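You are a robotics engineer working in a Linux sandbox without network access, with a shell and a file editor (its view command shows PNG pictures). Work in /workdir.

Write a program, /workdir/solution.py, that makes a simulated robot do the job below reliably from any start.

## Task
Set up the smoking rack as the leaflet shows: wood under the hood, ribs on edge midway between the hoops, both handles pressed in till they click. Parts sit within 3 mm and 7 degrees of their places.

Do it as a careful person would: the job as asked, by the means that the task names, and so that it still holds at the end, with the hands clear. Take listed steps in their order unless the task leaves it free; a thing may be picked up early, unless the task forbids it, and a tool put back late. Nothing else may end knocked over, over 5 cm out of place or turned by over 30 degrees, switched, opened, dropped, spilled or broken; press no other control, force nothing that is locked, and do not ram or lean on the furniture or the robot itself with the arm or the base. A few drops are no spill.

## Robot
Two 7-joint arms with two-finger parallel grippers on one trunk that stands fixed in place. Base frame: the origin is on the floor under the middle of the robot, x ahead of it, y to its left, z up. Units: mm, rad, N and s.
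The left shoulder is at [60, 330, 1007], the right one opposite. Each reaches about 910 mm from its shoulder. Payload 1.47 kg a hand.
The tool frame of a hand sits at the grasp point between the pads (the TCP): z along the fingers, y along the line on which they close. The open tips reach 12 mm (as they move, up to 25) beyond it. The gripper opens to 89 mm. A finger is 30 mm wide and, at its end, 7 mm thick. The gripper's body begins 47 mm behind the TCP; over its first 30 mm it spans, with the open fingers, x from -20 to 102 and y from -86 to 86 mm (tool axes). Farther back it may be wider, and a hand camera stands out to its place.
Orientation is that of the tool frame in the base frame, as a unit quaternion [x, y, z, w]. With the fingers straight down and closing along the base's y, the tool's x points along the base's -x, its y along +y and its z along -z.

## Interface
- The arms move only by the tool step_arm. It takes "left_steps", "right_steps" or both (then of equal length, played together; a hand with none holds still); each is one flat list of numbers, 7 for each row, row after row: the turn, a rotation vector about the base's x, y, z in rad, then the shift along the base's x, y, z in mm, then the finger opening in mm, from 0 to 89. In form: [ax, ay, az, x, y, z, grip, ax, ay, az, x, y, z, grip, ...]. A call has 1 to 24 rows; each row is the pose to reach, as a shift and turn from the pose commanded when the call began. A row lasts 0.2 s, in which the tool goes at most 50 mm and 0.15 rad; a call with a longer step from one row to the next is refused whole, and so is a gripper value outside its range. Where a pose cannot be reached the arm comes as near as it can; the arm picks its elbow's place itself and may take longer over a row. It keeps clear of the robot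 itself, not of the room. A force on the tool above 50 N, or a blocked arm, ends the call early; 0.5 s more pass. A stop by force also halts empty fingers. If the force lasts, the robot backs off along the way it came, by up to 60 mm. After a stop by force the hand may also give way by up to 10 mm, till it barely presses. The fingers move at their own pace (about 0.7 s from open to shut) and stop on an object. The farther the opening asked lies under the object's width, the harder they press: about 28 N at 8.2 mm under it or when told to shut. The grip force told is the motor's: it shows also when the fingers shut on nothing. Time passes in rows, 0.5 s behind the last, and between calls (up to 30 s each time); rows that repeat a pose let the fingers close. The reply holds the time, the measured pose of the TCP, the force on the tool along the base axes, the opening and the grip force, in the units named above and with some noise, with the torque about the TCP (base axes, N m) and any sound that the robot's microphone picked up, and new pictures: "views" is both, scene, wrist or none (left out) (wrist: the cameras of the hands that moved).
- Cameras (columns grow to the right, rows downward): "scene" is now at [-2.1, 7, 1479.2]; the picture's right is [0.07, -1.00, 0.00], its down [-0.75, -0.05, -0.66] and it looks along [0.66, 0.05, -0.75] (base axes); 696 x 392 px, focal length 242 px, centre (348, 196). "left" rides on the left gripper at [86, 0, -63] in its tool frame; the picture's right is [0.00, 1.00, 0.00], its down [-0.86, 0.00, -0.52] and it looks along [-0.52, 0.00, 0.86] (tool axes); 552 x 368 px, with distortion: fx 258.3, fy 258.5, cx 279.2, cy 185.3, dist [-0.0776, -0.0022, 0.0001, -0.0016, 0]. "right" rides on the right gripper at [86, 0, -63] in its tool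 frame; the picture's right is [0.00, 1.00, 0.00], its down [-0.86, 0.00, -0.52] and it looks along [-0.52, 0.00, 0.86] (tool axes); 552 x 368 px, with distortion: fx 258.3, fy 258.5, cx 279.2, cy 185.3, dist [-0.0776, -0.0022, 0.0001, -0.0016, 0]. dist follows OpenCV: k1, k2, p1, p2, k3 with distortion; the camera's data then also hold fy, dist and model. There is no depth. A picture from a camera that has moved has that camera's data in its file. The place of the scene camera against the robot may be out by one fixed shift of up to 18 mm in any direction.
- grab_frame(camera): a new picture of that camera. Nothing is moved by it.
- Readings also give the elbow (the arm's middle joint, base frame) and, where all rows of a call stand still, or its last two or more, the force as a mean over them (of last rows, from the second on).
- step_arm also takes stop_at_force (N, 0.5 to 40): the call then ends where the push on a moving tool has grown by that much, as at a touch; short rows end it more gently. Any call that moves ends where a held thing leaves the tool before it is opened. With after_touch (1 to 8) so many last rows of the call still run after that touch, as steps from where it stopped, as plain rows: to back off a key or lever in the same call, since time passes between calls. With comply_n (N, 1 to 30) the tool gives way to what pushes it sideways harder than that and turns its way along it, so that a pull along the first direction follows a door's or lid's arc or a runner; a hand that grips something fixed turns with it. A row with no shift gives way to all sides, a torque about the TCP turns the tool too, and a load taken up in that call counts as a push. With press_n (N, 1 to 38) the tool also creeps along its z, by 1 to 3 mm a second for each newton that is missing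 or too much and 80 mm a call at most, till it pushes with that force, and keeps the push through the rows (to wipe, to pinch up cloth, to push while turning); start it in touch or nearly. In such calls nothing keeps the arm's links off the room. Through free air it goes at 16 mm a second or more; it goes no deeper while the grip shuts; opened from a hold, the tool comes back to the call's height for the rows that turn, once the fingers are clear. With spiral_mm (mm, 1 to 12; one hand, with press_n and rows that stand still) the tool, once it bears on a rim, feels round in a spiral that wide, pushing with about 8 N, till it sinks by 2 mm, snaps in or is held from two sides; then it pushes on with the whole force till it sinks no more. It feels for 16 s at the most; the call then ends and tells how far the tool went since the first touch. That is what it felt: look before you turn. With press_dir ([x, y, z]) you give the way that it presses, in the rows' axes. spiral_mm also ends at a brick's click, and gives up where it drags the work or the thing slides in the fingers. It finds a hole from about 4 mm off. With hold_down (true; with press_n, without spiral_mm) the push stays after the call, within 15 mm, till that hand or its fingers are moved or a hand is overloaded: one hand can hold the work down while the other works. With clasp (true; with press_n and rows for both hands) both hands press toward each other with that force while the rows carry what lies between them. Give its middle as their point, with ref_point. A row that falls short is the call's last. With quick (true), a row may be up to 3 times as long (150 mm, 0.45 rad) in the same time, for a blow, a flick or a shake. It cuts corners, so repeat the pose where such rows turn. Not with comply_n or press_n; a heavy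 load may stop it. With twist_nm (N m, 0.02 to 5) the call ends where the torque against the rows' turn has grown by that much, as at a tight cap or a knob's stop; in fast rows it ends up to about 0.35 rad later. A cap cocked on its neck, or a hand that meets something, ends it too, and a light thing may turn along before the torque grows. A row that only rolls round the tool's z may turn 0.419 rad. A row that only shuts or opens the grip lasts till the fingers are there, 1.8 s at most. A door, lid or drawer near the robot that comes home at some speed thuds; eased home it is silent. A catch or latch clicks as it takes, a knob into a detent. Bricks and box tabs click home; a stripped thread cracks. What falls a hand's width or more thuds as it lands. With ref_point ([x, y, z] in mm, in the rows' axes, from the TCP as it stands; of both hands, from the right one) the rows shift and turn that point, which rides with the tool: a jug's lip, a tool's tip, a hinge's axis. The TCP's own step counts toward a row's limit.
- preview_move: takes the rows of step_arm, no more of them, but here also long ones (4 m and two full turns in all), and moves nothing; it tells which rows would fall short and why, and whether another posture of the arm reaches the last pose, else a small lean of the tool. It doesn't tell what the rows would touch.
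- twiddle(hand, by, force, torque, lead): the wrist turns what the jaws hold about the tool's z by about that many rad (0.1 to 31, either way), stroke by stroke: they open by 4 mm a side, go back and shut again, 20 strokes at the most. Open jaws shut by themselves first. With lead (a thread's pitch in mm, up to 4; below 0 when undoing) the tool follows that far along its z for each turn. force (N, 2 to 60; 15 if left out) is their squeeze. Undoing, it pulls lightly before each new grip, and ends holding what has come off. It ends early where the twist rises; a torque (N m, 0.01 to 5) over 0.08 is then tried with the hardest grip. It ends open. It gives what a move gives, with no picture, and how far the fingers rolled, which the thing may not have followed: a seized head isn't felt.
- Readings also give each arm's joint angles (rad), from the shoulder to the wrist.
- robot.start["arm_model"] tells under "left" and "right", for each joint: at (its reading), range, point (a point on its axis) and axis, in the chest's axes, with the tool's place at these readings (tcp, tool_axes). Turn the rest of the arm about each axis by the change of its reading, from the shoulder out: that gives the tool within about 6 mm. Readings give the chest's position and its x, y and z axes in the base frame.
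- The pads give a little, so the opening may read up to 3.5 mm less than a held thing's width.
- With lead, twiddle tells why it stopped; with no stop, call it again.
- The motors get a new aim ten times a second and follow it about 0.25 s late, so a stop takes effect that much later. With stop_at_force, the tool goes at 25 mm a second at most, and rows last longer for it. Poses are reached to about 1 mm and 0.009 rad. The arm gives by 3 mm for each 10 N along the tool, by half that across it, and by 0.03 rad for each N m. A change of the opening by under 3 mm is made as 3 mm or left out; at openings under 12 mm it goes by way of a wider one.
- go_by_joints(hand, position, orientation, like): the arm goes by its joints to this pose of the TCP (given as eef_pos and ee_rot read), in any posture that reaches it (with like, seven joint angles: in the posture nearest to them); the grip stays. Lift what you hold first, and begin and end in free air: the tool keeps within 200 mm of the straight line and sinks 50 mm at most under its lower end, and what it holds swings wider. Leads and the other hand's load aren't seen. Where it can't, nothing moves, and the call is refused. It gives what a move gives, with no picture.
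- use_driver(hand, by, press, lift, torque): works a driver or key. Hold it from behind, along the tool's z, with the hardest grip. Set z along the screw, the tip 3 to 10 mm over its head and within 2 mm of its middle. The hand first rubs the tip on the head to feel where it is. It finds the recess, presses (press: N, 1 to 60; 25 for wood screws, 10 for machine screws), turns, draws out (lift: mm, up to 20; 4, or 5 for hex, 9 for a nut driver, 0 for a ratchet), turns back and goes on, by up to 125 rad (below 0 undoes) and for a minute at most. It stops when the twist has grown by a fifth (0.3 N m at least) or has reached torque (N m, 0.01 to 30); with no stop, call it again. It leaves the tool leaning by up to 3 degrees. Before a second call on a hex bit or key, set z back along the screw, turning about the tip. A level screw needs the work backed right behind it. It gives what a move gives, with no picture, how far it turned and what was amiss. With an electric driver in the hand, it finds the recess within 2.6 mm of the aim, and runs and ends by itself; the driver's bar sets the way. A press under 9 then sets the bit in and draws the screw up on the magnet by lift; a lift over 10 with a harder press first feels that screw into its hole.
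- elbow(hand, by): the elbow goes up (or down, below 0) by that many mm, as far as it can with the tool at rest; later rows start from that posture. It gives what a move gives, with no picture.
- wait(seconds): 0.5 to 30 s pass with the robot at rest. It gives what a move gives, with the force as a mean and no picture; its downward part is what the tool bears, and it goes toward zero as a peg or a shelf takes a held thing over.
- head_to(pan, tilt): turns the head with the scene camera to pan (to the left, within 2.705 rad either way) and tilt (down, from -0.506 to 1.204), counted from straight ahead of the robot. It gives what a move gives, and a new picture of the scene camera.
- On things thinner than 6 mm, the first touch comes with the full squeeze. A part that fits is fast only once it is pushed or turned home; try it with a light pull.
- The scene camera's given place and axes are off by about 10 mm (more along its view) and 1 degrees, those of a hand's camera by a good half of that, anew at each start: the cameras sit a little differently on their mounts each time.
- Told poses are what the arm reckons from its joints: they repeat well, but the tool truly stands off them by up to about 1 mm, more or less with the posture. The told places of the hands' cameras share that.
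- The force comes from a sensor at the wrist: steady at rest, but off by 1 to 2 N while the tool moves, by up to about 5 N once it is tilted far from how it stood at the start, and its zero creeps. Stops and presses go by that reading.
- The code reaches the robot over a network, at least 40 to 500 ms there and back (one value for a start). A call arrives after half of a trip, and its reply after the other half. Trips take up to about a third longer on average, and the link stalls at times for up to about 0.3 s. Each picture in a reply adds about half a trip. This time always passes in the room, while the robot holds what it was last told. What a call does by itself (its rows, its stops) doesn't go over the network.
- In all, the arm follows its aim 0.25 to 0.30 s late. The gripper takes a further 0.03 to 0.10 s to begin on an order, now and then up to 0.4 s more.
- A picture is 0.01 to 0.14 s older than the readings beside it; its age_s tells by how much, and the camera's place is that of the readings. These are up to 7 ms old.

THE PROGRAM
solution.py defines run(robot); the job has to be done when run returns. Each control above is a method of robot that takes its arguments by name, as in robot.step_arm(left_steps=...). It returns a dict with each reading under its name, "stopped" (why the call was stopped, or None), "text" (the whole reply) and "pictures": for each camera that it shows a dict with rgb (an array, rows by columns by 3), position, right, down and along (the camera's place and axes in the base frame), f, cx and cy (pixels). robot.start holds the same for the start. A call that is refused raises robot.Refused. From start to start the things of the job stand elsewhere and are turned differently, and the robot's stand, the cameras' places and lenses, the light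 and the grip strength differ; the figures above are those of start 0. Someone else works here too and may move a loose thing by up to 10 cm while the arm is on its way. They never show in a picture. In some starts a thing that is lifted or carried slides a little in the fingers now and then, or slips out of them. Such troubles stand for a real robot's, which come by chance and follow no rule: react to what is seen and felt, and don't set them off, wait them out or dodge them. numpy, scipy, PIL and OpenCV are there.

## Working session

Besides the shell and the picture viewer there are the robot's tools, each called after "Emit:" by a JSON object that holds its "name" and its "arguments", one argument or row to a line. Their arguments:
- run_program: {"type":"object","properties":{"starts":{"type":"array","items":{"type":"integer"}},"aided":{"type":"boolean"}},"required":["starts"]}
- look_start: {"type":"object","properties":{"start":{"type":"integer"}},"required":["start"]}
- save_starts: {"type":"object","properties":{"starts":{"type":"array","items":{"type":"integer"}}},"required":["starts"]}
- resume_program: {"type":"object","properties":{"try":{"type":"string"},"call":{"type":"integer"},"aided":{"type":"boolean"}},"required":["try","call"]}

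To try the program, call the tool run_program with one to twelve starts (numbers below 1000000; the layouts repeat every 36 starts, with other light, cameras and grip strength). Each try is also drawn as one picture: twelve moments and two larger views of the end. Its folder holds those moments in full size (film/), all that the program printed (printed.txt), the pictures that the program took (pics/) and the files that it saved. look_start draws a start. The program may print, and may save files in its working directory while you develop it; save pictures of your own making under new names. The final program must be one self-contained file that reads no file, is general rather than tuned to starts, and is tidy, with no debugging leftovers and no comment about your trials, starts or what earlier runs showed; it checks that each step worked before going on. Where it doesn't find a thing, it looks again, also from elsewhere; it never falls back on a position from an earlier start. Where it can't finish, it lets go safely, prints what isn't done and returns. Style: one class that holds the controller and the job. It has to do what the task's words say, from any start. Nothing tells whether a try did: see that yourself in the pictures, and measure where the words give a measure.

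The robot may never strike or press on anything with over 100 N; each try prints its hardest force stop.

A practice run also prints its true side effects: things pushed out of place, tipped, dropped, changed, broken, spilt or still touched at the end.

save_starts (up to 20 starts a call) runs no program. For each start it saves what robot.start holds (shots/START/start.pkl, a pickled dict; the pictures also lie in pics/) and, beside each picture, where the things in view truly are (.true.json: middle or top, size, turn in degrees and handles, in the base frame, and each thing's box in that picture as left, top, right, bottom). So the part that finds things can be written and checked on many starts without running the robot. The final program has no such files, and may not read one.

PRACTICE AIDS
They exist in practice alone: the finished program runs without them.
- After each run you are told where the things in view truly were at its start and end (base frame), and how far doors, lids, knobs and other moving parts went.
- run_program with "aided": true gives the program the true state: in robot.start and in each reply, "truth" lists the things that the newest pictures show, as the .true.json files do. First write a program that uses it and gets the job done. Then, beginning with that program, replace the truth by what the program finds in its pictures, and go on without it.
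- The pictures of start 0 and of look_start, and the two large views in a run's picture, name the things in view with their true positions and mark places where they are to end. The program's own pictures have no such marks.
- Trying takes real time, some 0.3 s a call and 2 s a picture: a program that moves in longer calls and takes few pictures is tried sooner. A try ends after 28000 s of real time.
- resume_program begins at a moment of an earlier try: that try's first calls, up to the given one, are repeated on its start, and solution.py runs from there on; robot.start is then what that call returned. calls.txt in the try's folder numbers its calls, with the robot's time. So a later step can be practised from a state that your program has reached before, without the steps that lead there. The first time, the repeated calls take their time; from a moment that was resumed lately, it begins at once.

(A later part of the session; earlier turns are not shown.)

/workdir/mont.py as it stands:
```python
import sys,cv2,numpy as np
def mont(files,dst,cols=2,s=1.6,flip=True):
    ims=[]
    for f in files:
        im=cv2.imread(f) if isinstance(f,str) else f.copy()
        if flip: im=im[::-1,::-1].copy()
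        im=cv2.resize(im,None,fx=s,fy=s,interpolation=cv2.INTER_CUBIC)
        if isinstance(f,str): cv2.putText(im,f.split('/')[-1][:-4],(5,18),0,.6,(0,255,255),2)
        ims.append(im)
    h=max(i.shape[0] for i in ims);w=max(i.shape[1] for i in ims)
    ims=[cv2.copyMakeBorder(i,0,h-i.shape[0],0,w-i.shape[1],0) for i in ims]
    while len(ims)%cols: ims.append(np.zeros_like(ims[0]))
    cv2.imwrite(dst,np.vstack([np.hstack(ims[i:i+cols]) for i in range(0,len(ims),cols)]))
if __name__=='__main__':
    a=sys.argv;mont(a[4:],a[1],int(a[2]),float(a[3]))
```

Emit:
{"name": "run_program", "arguments": {
  "starts": [36,38,42,48,66,41],
  "aided": true
}}

```text
start 36: the program ran to its end; ended at 682 s after 480 calls; force stops 0; side effects: none; picture: runs/012_start36/film.png
truly, at the start (base frame, mm): smoking pan middle [688.0, 145.0, 749.0], turned -84.0 degrees; hickory chunk middle [532.0, -149.0, 754.0], turned 95.0 degrees; hickory chunk middle [545.0, -34.0, 754.0], turned -48.0 degrees; hickory chunk middle [835.0, -146.0, 754.0], turned -107.0 degrees; hickory chunk middle [846.0, -253.0, 754.0], turned 173.0 degrees; smoke hood middle [564.0, 433.0, 768.0], turned 11.0 degrees; wire hoop middle [702.0, 353.0, 775.0], turned -79.0 degrees; wire hoop middle [695.0, 389.0, 775.0], turned -79.0 degrees; wire hoop middle [688.0, 424.0, 775.0], turned -79.0 degrees; wire hoop middle [682.0, 459.0, 775.0], turned -79.0 degrees; wire hoop middle [675.0, 495.0, 775.0], turned -79.0 degrees; rib portion middle [538.0, 90.0, 769.0], turned 1.0 degrees; rib portion middle [720.0, -132.0, 779.0], turned -83.0 degrees; rib portion middle [778.0, -197.0, 779.0], turned -93.0 degrees; rib portion middle [734.0, -255.0, 779.0], turned -87.0 degrees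; carrying handle middle [667.0, 536.0, 794.0], turned -79.0 degrees
truly, at the end (base frame, mm): smoking pan middle [686.0, 146.0, 749.0], turned -84.0 degrees; hickory chunk middle [697.0, 55.0, 759.0], turned -84.0 degrees; hickory chunk middle [846.0, -253.0, 754.0], turned 173.0 degrees; smoke hood middle [675.0, 248.0, 763.0], turned -84.0 degrees; wire hoop middle [698.0, 32.0, 770.0], turned -84.0 degrees; wire hoop middle [693.0, 76.0, 770.0], turned -84.0 degrees; wire hoop middle [689.0, 120.0, 770.0], turned -84.0 degrees; wire hoop middle [684.0, 163.0, 770.0], turned -84.0 degrees; wire hoop middle [680.0, 207.0, 770.0], turned -84.0 degrees; rib portion middle [682.0, 186.0, 774.0], turned 96.0 degrees; rib portion middle [697.0, 56.0, 803.0], turned -84.0 degrees; rib portion middle [687.0, 142.0, 774.0], turned -84.0 degrees; rib portion middle [692.0, 98.0, 774.0], turned -84.0 degrees; carrying handle middle [701.0, 0.0, 789.0], turned -84.0 degrees; carrying handle middle [659.0, 581.0, 794.0], turned -79.0 degrees; hoop board middle [636.0, 457.0, 752.0], turned -79.0 degrees

start 38: the program ran to its end; ended at 668 s after 491 calls; force stops 0; side effects: none; picture: runs/012_start38/film.png
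truly, at the start (base frame, mm): smoking pan middle [702.0, -110.0, 749.0], turned -101.0 degrees; hickory chunk middle [560.0, -133.0, 754.0], turned -122.0 degrees; hickory chunk middle [540.0, -209.0, 754.0], turned 37.0 degrees; hickory chunk middle [530.0, -473.0, 764.0], turned -172.0 degrees; hickory chunk middle [773.0, -407.0, 759.0], turned 98.0 degrees; smoke hood middle [628.0, 205.0, 768.0], turned -7.0 degrees; wire hoop middle [736.0, 88.0, 775.0], turned -97.0 degrees; wire hoop middle [740.0, 124.0, 775.0], turned -97.0 degrees; wire hoop middle [744.0, 159.0, 775.0], turned -97.0 degrees; wire hoop middle [748.0, 195.0, 775.0], turned -97.0 degrees; wire hoop middle [753.0, 231.0, 775.0], turned -97.0 degrees; rib portion middle [681.0, -332.0, 779.0], turned -95.0 degrees; rib portion middle [611.0, -378.0, 779.0], turned 68.0 degrees; rib portion middle [667.0, -455.0, 779.0], turned -99.0 degrees; rib portion middle [659.0, -516.0, 779.0], turned -101.0 degrees; carrying handle middle [758.0, 273.0, 794.0], turned -97.0 degrees
truly, at the end (base frame, mm): smoking pan middle [700.0, -110.0, 749.0], turned -102.0 degrees; smoke hood middle [721.0, -9.0, 763.0], turned -102.0 degrees; wire hoop middle [678.0, -222.0, 770.0], turned -101.0 degrees; wire hoop middle [686.0, -179.0, 770.0], turned -102.0 degrees; wire hoop middle [695.0, -136.0, 770.0], turned -102.0 degrees; wire hoop middle [704.0, -93.0, 770.0], turned -102.0 degrees; wire hoop middle [713.0, -49.0, 770.0], turned -102.0 degrees; rib portion middle [709.0, -71.0, 774.0], turned -102.0 degrees; rib portion middle [682.0, -200.0, 774.0], turned 78.0 degrees; rib portion middle [700.0, -115.0, 774.0], turned -102.0 degrees; rib portion middle [691.0, -158.0, 774.0], turned -102.0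 degrees; carrying handle middle [671.0, -254.0, 789.0], turned -102.0 degrees; carrying handle middle [730.0, 32.0, 789.0], turned -102.0 degrees; rib board middle [631.0, -419.0, 745.0], turned -97.0 degrees; hoop board middle [703.0, 207.0, 752.0], turned -97.0 degrees

start 42: the program ran to its end; ended at 705 s after 492 calls; force stops 0; side effects: none; picture: runs/012_start42/film.png
truly, at the start (base frame, mm): smoking pan middle [701.0, -20.0, 749.0], turned 93.0 degrees; hickory chunk middle [506.0, -279.0, 754.0], turned 123.0 degrees; hickory chunk middle [532.0, -197.0, 760.0], turned -45.0 degrees; hickory chunk middle [560.0, -385.0, 764.0], turned -68.0 degrees; hickory chunk middle [546.0, -457.0, 764.0], turned 67.0 degrees; smoke hood middle [559.0, 276.0, 768.0], turned 30.0 degrees; wire hoop middle [698.0, 182.0, 775.0], turned -90.0 degrees; wire hoop middle [698.0, 218.0, 775.0], turned -90.0 degrees; wire hoop middle [697.0, 254.0, 775.0], turned -90.0 degrees; wire hoop middle [697.0, 290.0, 775.0], turned -90.0 degrees; wire hoop middle [697.0, 326.0, 775.0], turned -90.0 degrees; rib portion middle [699.0, -243.0, 779.0], turned -87.0 degrees; rib portion middle [760.0, -296.0, 779.0], turned -102.0 degrees; rib portion middle [701.0, -366.0, 779.0], turned -91.0 degrees; rib portion middle [719.0, -427.0, 779.0], turned -114.0 degrees; carrying handle middle [697.0, 368.0, 794.0], turned -90.0 degrees
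truly, at the end (base frame, mm): smoking pan middle [701.0, -20.0, 749.0], turned 93.0 degrees; smoke hood middle [707.0, -123.0, 763.0], turned 94.0 degrees; wire hoop middle [705.0, -82.0, 770.0], turned -87.0 degrees; wire hoop middle [702.0, -38.0, 770.0], turned -86.0 degrees; wire hoop middle [700.0, 6.0, 770.0], turned -87.0 degrees; wire hoop middle [697.0, 50.0, 770.0], turned -87.0 degrees; wire hoop middle [694.0, 93.0, 770.0], turned -86.0 degrees; rib portion middle [700.0, 28.0, 774.0], turned -87.0 degrees; rib portion middle [701.0, -16.0, 774.0], turned -87.0 degrees; rib portion middle [695.0, 72.0, 774.0], turned -87.0 degrees; rib portion middle [702.0, -61.0, 774.0], turned -87.0 degrees; carrying handle middle [693.0, 126.0, 789.0], turned -87.0 degrees; carrying handle middle [710.0, -166.0, 789.0], turned -87.0 degrees; rib board middle [660.0, -336.0, 745.0], turned -89.0 degrees; hoop board middle [652.0, 296.0, 752.0], turned -90.0 degrees

start 48: the program ran to its end; ended at 746 s after 541 calls; force stops 0; side effects: none; picture: runs/012_start48/film.png
truly, at the start (base frame, mm): smoking pan middle [690.0, -139.0, 749.0], turned -97.0 degrees; hickory chunk middle [520.0, -352.0, 764.0], turned -82.0 degrees; hickory chunk middle [554.0, -191.0, 754.0], turned 150.0 degrees; hickory chunk middle [484.0, -513.0, 759.0], turned 85.0 degrees; hickory chunk middle [735.0, -563.0, 764.0], turned -11.0 degrees; smoke hood middle [615.0, 174.0, 768.0], turned -5.0 degrees; wire hoop middle [726.0, 60.0, 775.0], turned -95.0 degrees; wire hoop middle [729.0, 96.0, 775.0], turned -95.0 degrees; wire hoop middle [732.0, 131.0, 775.0], turned -95.0 degrees; wire hoop middle [736.0, 167.0, 775.0], turned -95.0 degrees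; wire hoop middle [739.0, 203.0, 775.0], turned -95.0 degrees; rib portion middle [679.0, -362.0, 779.0], turned -95.0 degrees; rib portion middle [672.0, -423.0, 779.0], turned -97.0 degrees; rib portion middle [665.0, -485.0, 779.0], turned -99.0 degrees; rib portion middle [658.0, -546.0, 779.0], turned -101.0 degrees; carrying handle middle [743.0, 245.0, 794.0], turned -95.0 degrees
truly, at the end (base frame, mm): smoking pan middle [690.0, -139.0, 749.0], turned -97.0 degrees; smoke hood middle [703.0, -37.0, 763.0], turned -97.0 degrees; wire hoop middle [676.0, -252.0, 770.0], turned -97.0 degrees; wire hoop middle [681.0, -209.0, 770.0], turned -97.0 degrees; wire hoop middle [687.0, -165.0, 770.0], turned -96.0 degrees; wire hoop middle [692.0, -121.0, 770.0], turned -97.0 degrees; wire hoop middle [697.0, -78.0, 770.0], turned -96.0 degrees; rib portion middle [693.0, -100.0, 774.0], turned -97.0 degrees; rib portion middle [689.0, -144.0, 774.0], turned -97.0 degrees; rib portion middle [684.0, -187.0, 774.0], turned -97.0 degrees; rib portion middle [678.0, -231.0, 774.0], turned -97.0 degrees; carrying handle middle [672.0, -284.0, 789.0], turned -97.0 degrees; carrying handle middle [708.0, 6.0, 789.0], turned -97.0 degrees; rib board middle [629.0, -449.0, 745.0], turned -97.0 degrees; hoop board middle [691.0, 178.0, 752.0], turned -95.0 degrees

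start 66: the program ran to its end; ended at 824 s after 540 calls; force stops 0; side effects: none; picture: runs/012_start66/film.png
truly, at the start (base frame, mm): smoking pan middle [737.0, -98.0, 749.0], turned -86.0 degrees; hickory chunk middle [661.0, -359.0, 764.0], turned -139.0 degrees; hickory chunk middle [579.0, -385.0, 760.0], turned -122.0 degrees; hickory chunk middle [869.0, -362.0, 754.0], turned -68.0 degrees; hickory chunk middle [878.0, -446.0, 754.0], turned -108.0 degrees; smoke hood middle [606.0, 208.0, 768.0], turned 1.0 degrees; wire hoop middle [728.0, 106.0, 775.0], turned -89.0 degrees; wire hoop middle [728.0, 142.0, 775.0], turned -89.0 degrees; wire hoop middle [727.0, 178.0, 775.0], turned -89.0 degrees; wire hoop middle [726.0, 214.0, 775.0], turned -89.0 degrees; wire hoop middle [726.0, 250.0, 775.0], turned -89.0 degrees; rib portion middle [754.0, -316.0, 779.0], turned -84.0 degrees; rib portion middle [759.0, -378.0, 779.0], turned -86.0 degrees; rib portion middle [764.0, -440.0, 779.0], turned -88.0 degrees; rib portion middle [701.0, -514.0, 779.0], turned -87.0 degrees; carrying handle middle [725.0, 292.0, 794.0], turned -89.0 degrees
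truly, at the end (base frame, mm): smoking pan middle [736.0, -98.0, 749.0], turned -87.0 degrees; smoke hood middle [729.0, 5.0, 763.0], turned 93.0 degrees; wire hoop middle [743.0, -212.0, 770.0], turned -87.0 degrees; wire hoop middle [741.0, -168.0, 770.0], turned -86.0 degrees; wire hoop middle [738.0, -124.0, 770.0], turned -86.0 degrees; wire hoop middle [736.0, -80.0, 770.0], turned -87.0 degrees; wire hoop middle [733.0, -36.0, 770.0], turned -87.0 degrees; rib portion middle [742.0, -190.0, 774.0], turned -87.0 degrees; rib portion middle [739.0, -145.0, 774.0], turned -87.0 degrees; rib portion middle [734.0, -58.0, 774.0], turned -87.0 degrees; rib portion middle [737.0, -102.0, 774.0], turned -87.0 degrees; carrying handle middle [746.0, -244.0, 789.0], turned -86.0 degrees; carrying handle middle [728.0, 47.0, 789.0], turned -87.0 degrees; rib board middle [722.0, -412.0, 745.0], turned -86.0 degrees; hoop board middle [681.0, 219.0, 752.0], turned -89.0 degrees

start 41: the program ran to its end; ended at 845 s after 503 calls; force stops 0; side effects: none; picture: runs/012_start41/film.png
truly, at the start (base frame, mm): smoking pan middle [683.0, -33.0, 749.0], turned -85.0 degrees; hickory chunk middle [542.0, -187.0, 754.0], turned -81.0 degrees; hickory chunk middle [562.0, -93.0, 754.0], turned -94.0 degrees; hickory chunk middle [544.0, -373.0, 759.0], turned -95.0 degrees; hickory chunk middle [808.0, -220.0, 759.0], turned 90.0 degrees; smoke hood middle [548.0, 246.0, 768.0], turned -176.0 degrees; wire hoop middle [685.0, 162.0, 775.0], turned -85.0 degrees; wire hoop middle [682.0, 198.0, 775.0], turned -85.0 degrees; wire hoop middle [679.0, 234.0, 775.0], turned -85.0 degrees; wire hoop middle [676.0, 270.0, 775.0], turned -85.0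 degrees; wire hoop middle [673.0, 306.0, 775.0], turned -85.0 degrees; rib portion middle [715.0, -260.0, 779.0], turned -83.0 degrees; rib portion middle [720.0, -321.0, 779.0], turned -85.0 degrees; rib portion middle [667.0, -430.0, 779.0], turned -119.0 degrees; rib portion middle [784.0, -448.0, 779.0], turned -48.0 degrees; carrying handle middle [669.0, 348.0, 794.0], turned -85.0 degrees
truly, at the end (base frame, mm): smoking pan middle [682.0, -33.0, 749.0], turned -85.0 degrees; smoke hood middle [673.0, 70.0, 767.0], turned -85.0 degrees; wire hoop middle [692.0, -147.0, 770.0], turned -85.0 degrees; wire hoop middle [689.0, -103.0, 770.0], turned -85.0 degrees; wire hoop middle [685.0, -59.0, 770.0], turned -85.0 degrees; wire hoop middle [681.0, -15.0, 770.0], turned -85.0 degrees; wire hoop middle [677.0, 29.0, 770.0], turned -85.0 degrees; rib portion middle [682.0, -37.0, 774.0], turned -85.0 degrees; rib portion middle [679.0, 6.0, 774.0], turned -85.0 degrees; rib portion middle [686.0, -81.0, 774.0], turned -84.0 degrees; rib portion middle [690.0, -125.0, 774.0], turned -85.0 degrees; carrying handle middle [670.0, 112.0, 789.0], turned -85.0 degrees; carrying handle middle [695.0, -179.0, 789.0], turned -85.0 degrees; rib board middle [683.0, -356.0, 745.0], turned -85.0 degrees; hoop board middle [630.0, 272.0, 752.0], turned -85.0 degrees
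```

```bash
cd /workdir; for d in runs/012_*; do echo == $d; grep -v -E "^(left_|right_|chest|head|t:)" $d/notes.txt | grep -E "EVENT|MOVED|SETBACK|LOST|stop|now|snap|^\[" | cut -c1-170; done
```

```text
== runs/012_start36
[4, 1, 5, 4, 2]
   EVENT chunk up t 189.7 d [ -0.   -0.3 -25. ] tilt 90 z 759.0 open 19.4 [] stopped in row 6 (left hand): the held thing left the tool; the commanded pose is now the mea
   EVENT chunk hover t 195.2 d [ 38.   -0.1 -22.3] tilt 0 z 759.0 open 19.4 [] None
   now [([733.0, 253.0, 759.0], 96.0, 90), ([696.0, 250.0, 759.0], -84.0, 0), ([698.0, 54.0, 759.0], -84.0, 90), ([846.0, -253.0, 754.0], 173.0, 90)]
   MOVED late hood [564. 433. 768.] [575. 489. 768.]
hoop left lean 18 roll 0 grip 27  dz 10.3 stop pressed dz -1.1 F [-3.5  0.5 15.4] -> [-0.4 -0.3  0. ] 1 
hoop left lean 18 roll 0 grip 27  dz 11.8 stop pressed dz -0.2 F [-3.3  0.3 15.6] -> [0.4 0.8 0. ] 0 
hoop left lean 18 roll 0 grip 27  dz 10.1 stop pressed dz -0.2 F [-1.2 -0.2 14.2] -> [-0.2 -0.9  0. ] 2 
   EVENT rib hover t 557.9 d [ 0.6  0.  -4.7] tilt 1 z 830.0 open 22.4 [] None
rib right lean 28 roll 0 grip 23  dz 29.8 stop -> [ 1.5  1.3 29. ] 0 
handle left lean 18 roll 0 grip 25  dz 1.1 stop
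      f 16 d [ 0.6 -2.4  0.6] F [-2.9  0.8 15.5] ['snap']  -> [-0.3 -0.8  0. ] 0 
   EVENT handle up t 673.4 d [  0.4  -0.4 -25.2] tilt 2 z 794.0 open 5.3 [] stopped in row 7 (left hand): the held thing left the tool; the commanded pose is now the meas
   EVENT handle hover t 677.5 d [ 17.8 287.7 -19.1] tilt 2 z 794.0 open 5.3 [] None
   now [([701.0, 0.0, 789.0], -84.0, 0), ([659.0, 581.0, 794.0], -79.0, 2)]
== runs/012_start38
[4, 1, 5, 4, 2]
chunk right lean 18 roll 0 grip 25  dz 6.0 stop -> [ 1.6 -0.3  4.5] 26 
hood left lean 28 roll 0 grip 27  dz 4.4 stop -> [ 0.4 -0.   3.5] 3 
handle left lean 48 roll -12 grip 22  dz 10.1 stop
      f 28 d [-0.8 -1.4  1.2] F [-1.8  1.9 27.5] ['snap']  -> [ 1.6 -0.9  0. ] 0 
handle left lean 18 roll 0 grip 25  dz 1.2 stop
      f 16 d [-0.5  0.1  0.2] F [-2.4  0.7 15.7] ['snap']  -> [-0.2 -0.9  0. ] 0 
== runs/012_start41
[4, 1, 5, 4, 2]
chunk right lean 18 roll 0 grip 24  dz 7.1 stop -> [-0.5  1.1  4.5] 27 
chunk right lean 28 roll 0 grip 24  dz 5.6 stop -> [0.4 1.2 5.5] 25 
hood left lean 18 roll 0 grip 28  dz 11.9 stop -> [0.1 1.4 4.5] 3 
      f 22 d [ 0.1 -2.1  1.8] F [-2.5  2.6 22.3] ['snap']  -> [ 0.2 -0.6  0. ] 0 ['pop', 'snap']
handle left lean 18 roll 0 grip 26  dz 1.5 stop
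      f 28 d [ 1.1 -3.2  0.3] F [-0.7  0.5 27.7] ['snap']  -> [ 0.7 -0.5  0. ] 0 
== runs/012_start42
[4, 1, 5, 4, 2]
chunk right lean 18 roll 0 grip 27  dz 12.0 stop -> [1.  2.1 4.5] 90 
   EVENT chunk grip t 180.1 d [ 1.3 -2.9 -2.6] tilt 24 z 761.0 open 33.1 [] None
   EVENT chunk up t 182.2 d [ 0.6 -2.8 -4.8] tilt 15 z 780.0 open 31.1 [] None
   EVENT chunk hover t 187.1 d [ 0.5 -2.6 -4.9] tilt 15 z 776.0 open 31.1 [] None
chunk right lean 18 roll 0 grip 28  dz 3.4 stop -> [-1.2  0.1 -0.5] 0 
hood left lean 48 roll 0 grip 28  dz 5.3 stop -> [-0.6  0.2  3.5] 2 
hoop left lean 18 roll 0 grip 27  dz 8.8 stop pressed dz -0.6 F [-2.4  1.  15.6] -> [ 1.3 -0.2  0. ] 1 
hoop left lean 18 roll 12 grip 27  dz 11.0 stop pressed dz -0.3 F [-0.3 -0.8 13.8] -> [ 1.  -0.2  0. ] 1 
      f 16 d [0.4 0.2 2.6] F [-1.6  2.8 17.2] ['snap']  -> [-0.  0.  0.] -1 ['pop', 'snap']
handle left lean 18 roll 0 grip 26  dz 1.3 stop
      f 22 d [-0.1 -0.   0.5] F [-3.5  2.3 22.5] ['snap']  -> [ 0.3 -0.2  0. ] 0 
== runs/012_start48
[4, 1, 5, 4, 2]
chunk right lean 28 roll 0 grip 25  dz 6.4 stop -> [-0.7  0.4  4.5] 26 
chunk right lean 18 roll 0 grip 26  dz 2.8 stop -> [ 1.1  0.2 -0.5] 0 
hood left lean 28 roll 0 grip 28  dz 4.8 stop -> [ 0.5 -0.2  2.5] 2 
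handle left lean 18 roll 0 grip 25  dz 1.2 stop -> [1.2 0.2 1. ] 0 
handle right lean 28 roll 0 grip 25  dz 1.3 stop
      f 22 d [-0.4  1.3  1. ] F [-1.2 -0.8 21. ] ['snap']  -> [-0.2 -0.1  0. ] 0 
      f 22 d [ 1.2 -2.3  0.8] F [-1.8  0.8 22.4] ['snap']  -> [0. 0. 0.] -1 
== runs/012_start66
[4, 1, 5, 4, 2]
chunk right lean 48 roll 0 grip 24  dz 4.0 stop -> [ 1.8 -0.7 -0.5] 0 
handle left lean 18 roll 0 grip 25  dz 1.0 stop -> [-0.4 -0.8  1. ] 0 
handle right lean 38 roll 0 grip 26  dz 11.5 stop
      f 28 d [0.6 0.4 0.9] F [-3.  -1.  27.2] ['snap']  -> [ 2.3 -0.3  0. ] 0 
handle left lean 18 roll 0 grip 24  dz 1.7 stop
      f 16 d [ 0.3 -0.3  0.4] F [-1.8  1.7 16.3] ['snap']  -> [0. 0. 0.] -1 
```

```bash
cd /workdir && cat > show.py <<'E'
import sys,pickle,cv2,glob
from mont import mont
def load(r): return pickle.load(open(glob.glob(f'runs/{r}/log.pkl')[0],'rb'))
def lab(p,t):
    im=p['rgb'][...,::-1].copy();cv2.putText(im,t,(4,14),0,.5,(0,255,255),1);return im
if __name__=='__main__':
    cols=int(sys.argv[1]);sc=float(sys.argv[2]);ims=[];C={}
    for a in sys.argv[3:]:
        r,tag,i=a.split(':');L=C.setdefault(r,None) or load('*'+r);C[r]=L
        S=[(j,p) for j,p in enumerate(L) if p['tag'].replace(' ','_').startswith(tag)]
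        for k in i.split(','): j,p=S[int(k)];ims.append(lab(p,f"{r} {j} {p['tag']}"))
    mont(ims,'v/a.png',cols,sc,False)
E
python3 show.py 4 0.9 start38:pick_chunk:0,1 start38:at_chunk:0 start38:hover_chunk:3 start41:pick_hood:1 start41:hover_hood:0 start48:pick_hoop:1 start48:hover_hoop:2 start66:side_hoop:0 start66:hover_rib:2 start42:hover_handle:0 start36:after_handle:0
```

```text
(no output)
```

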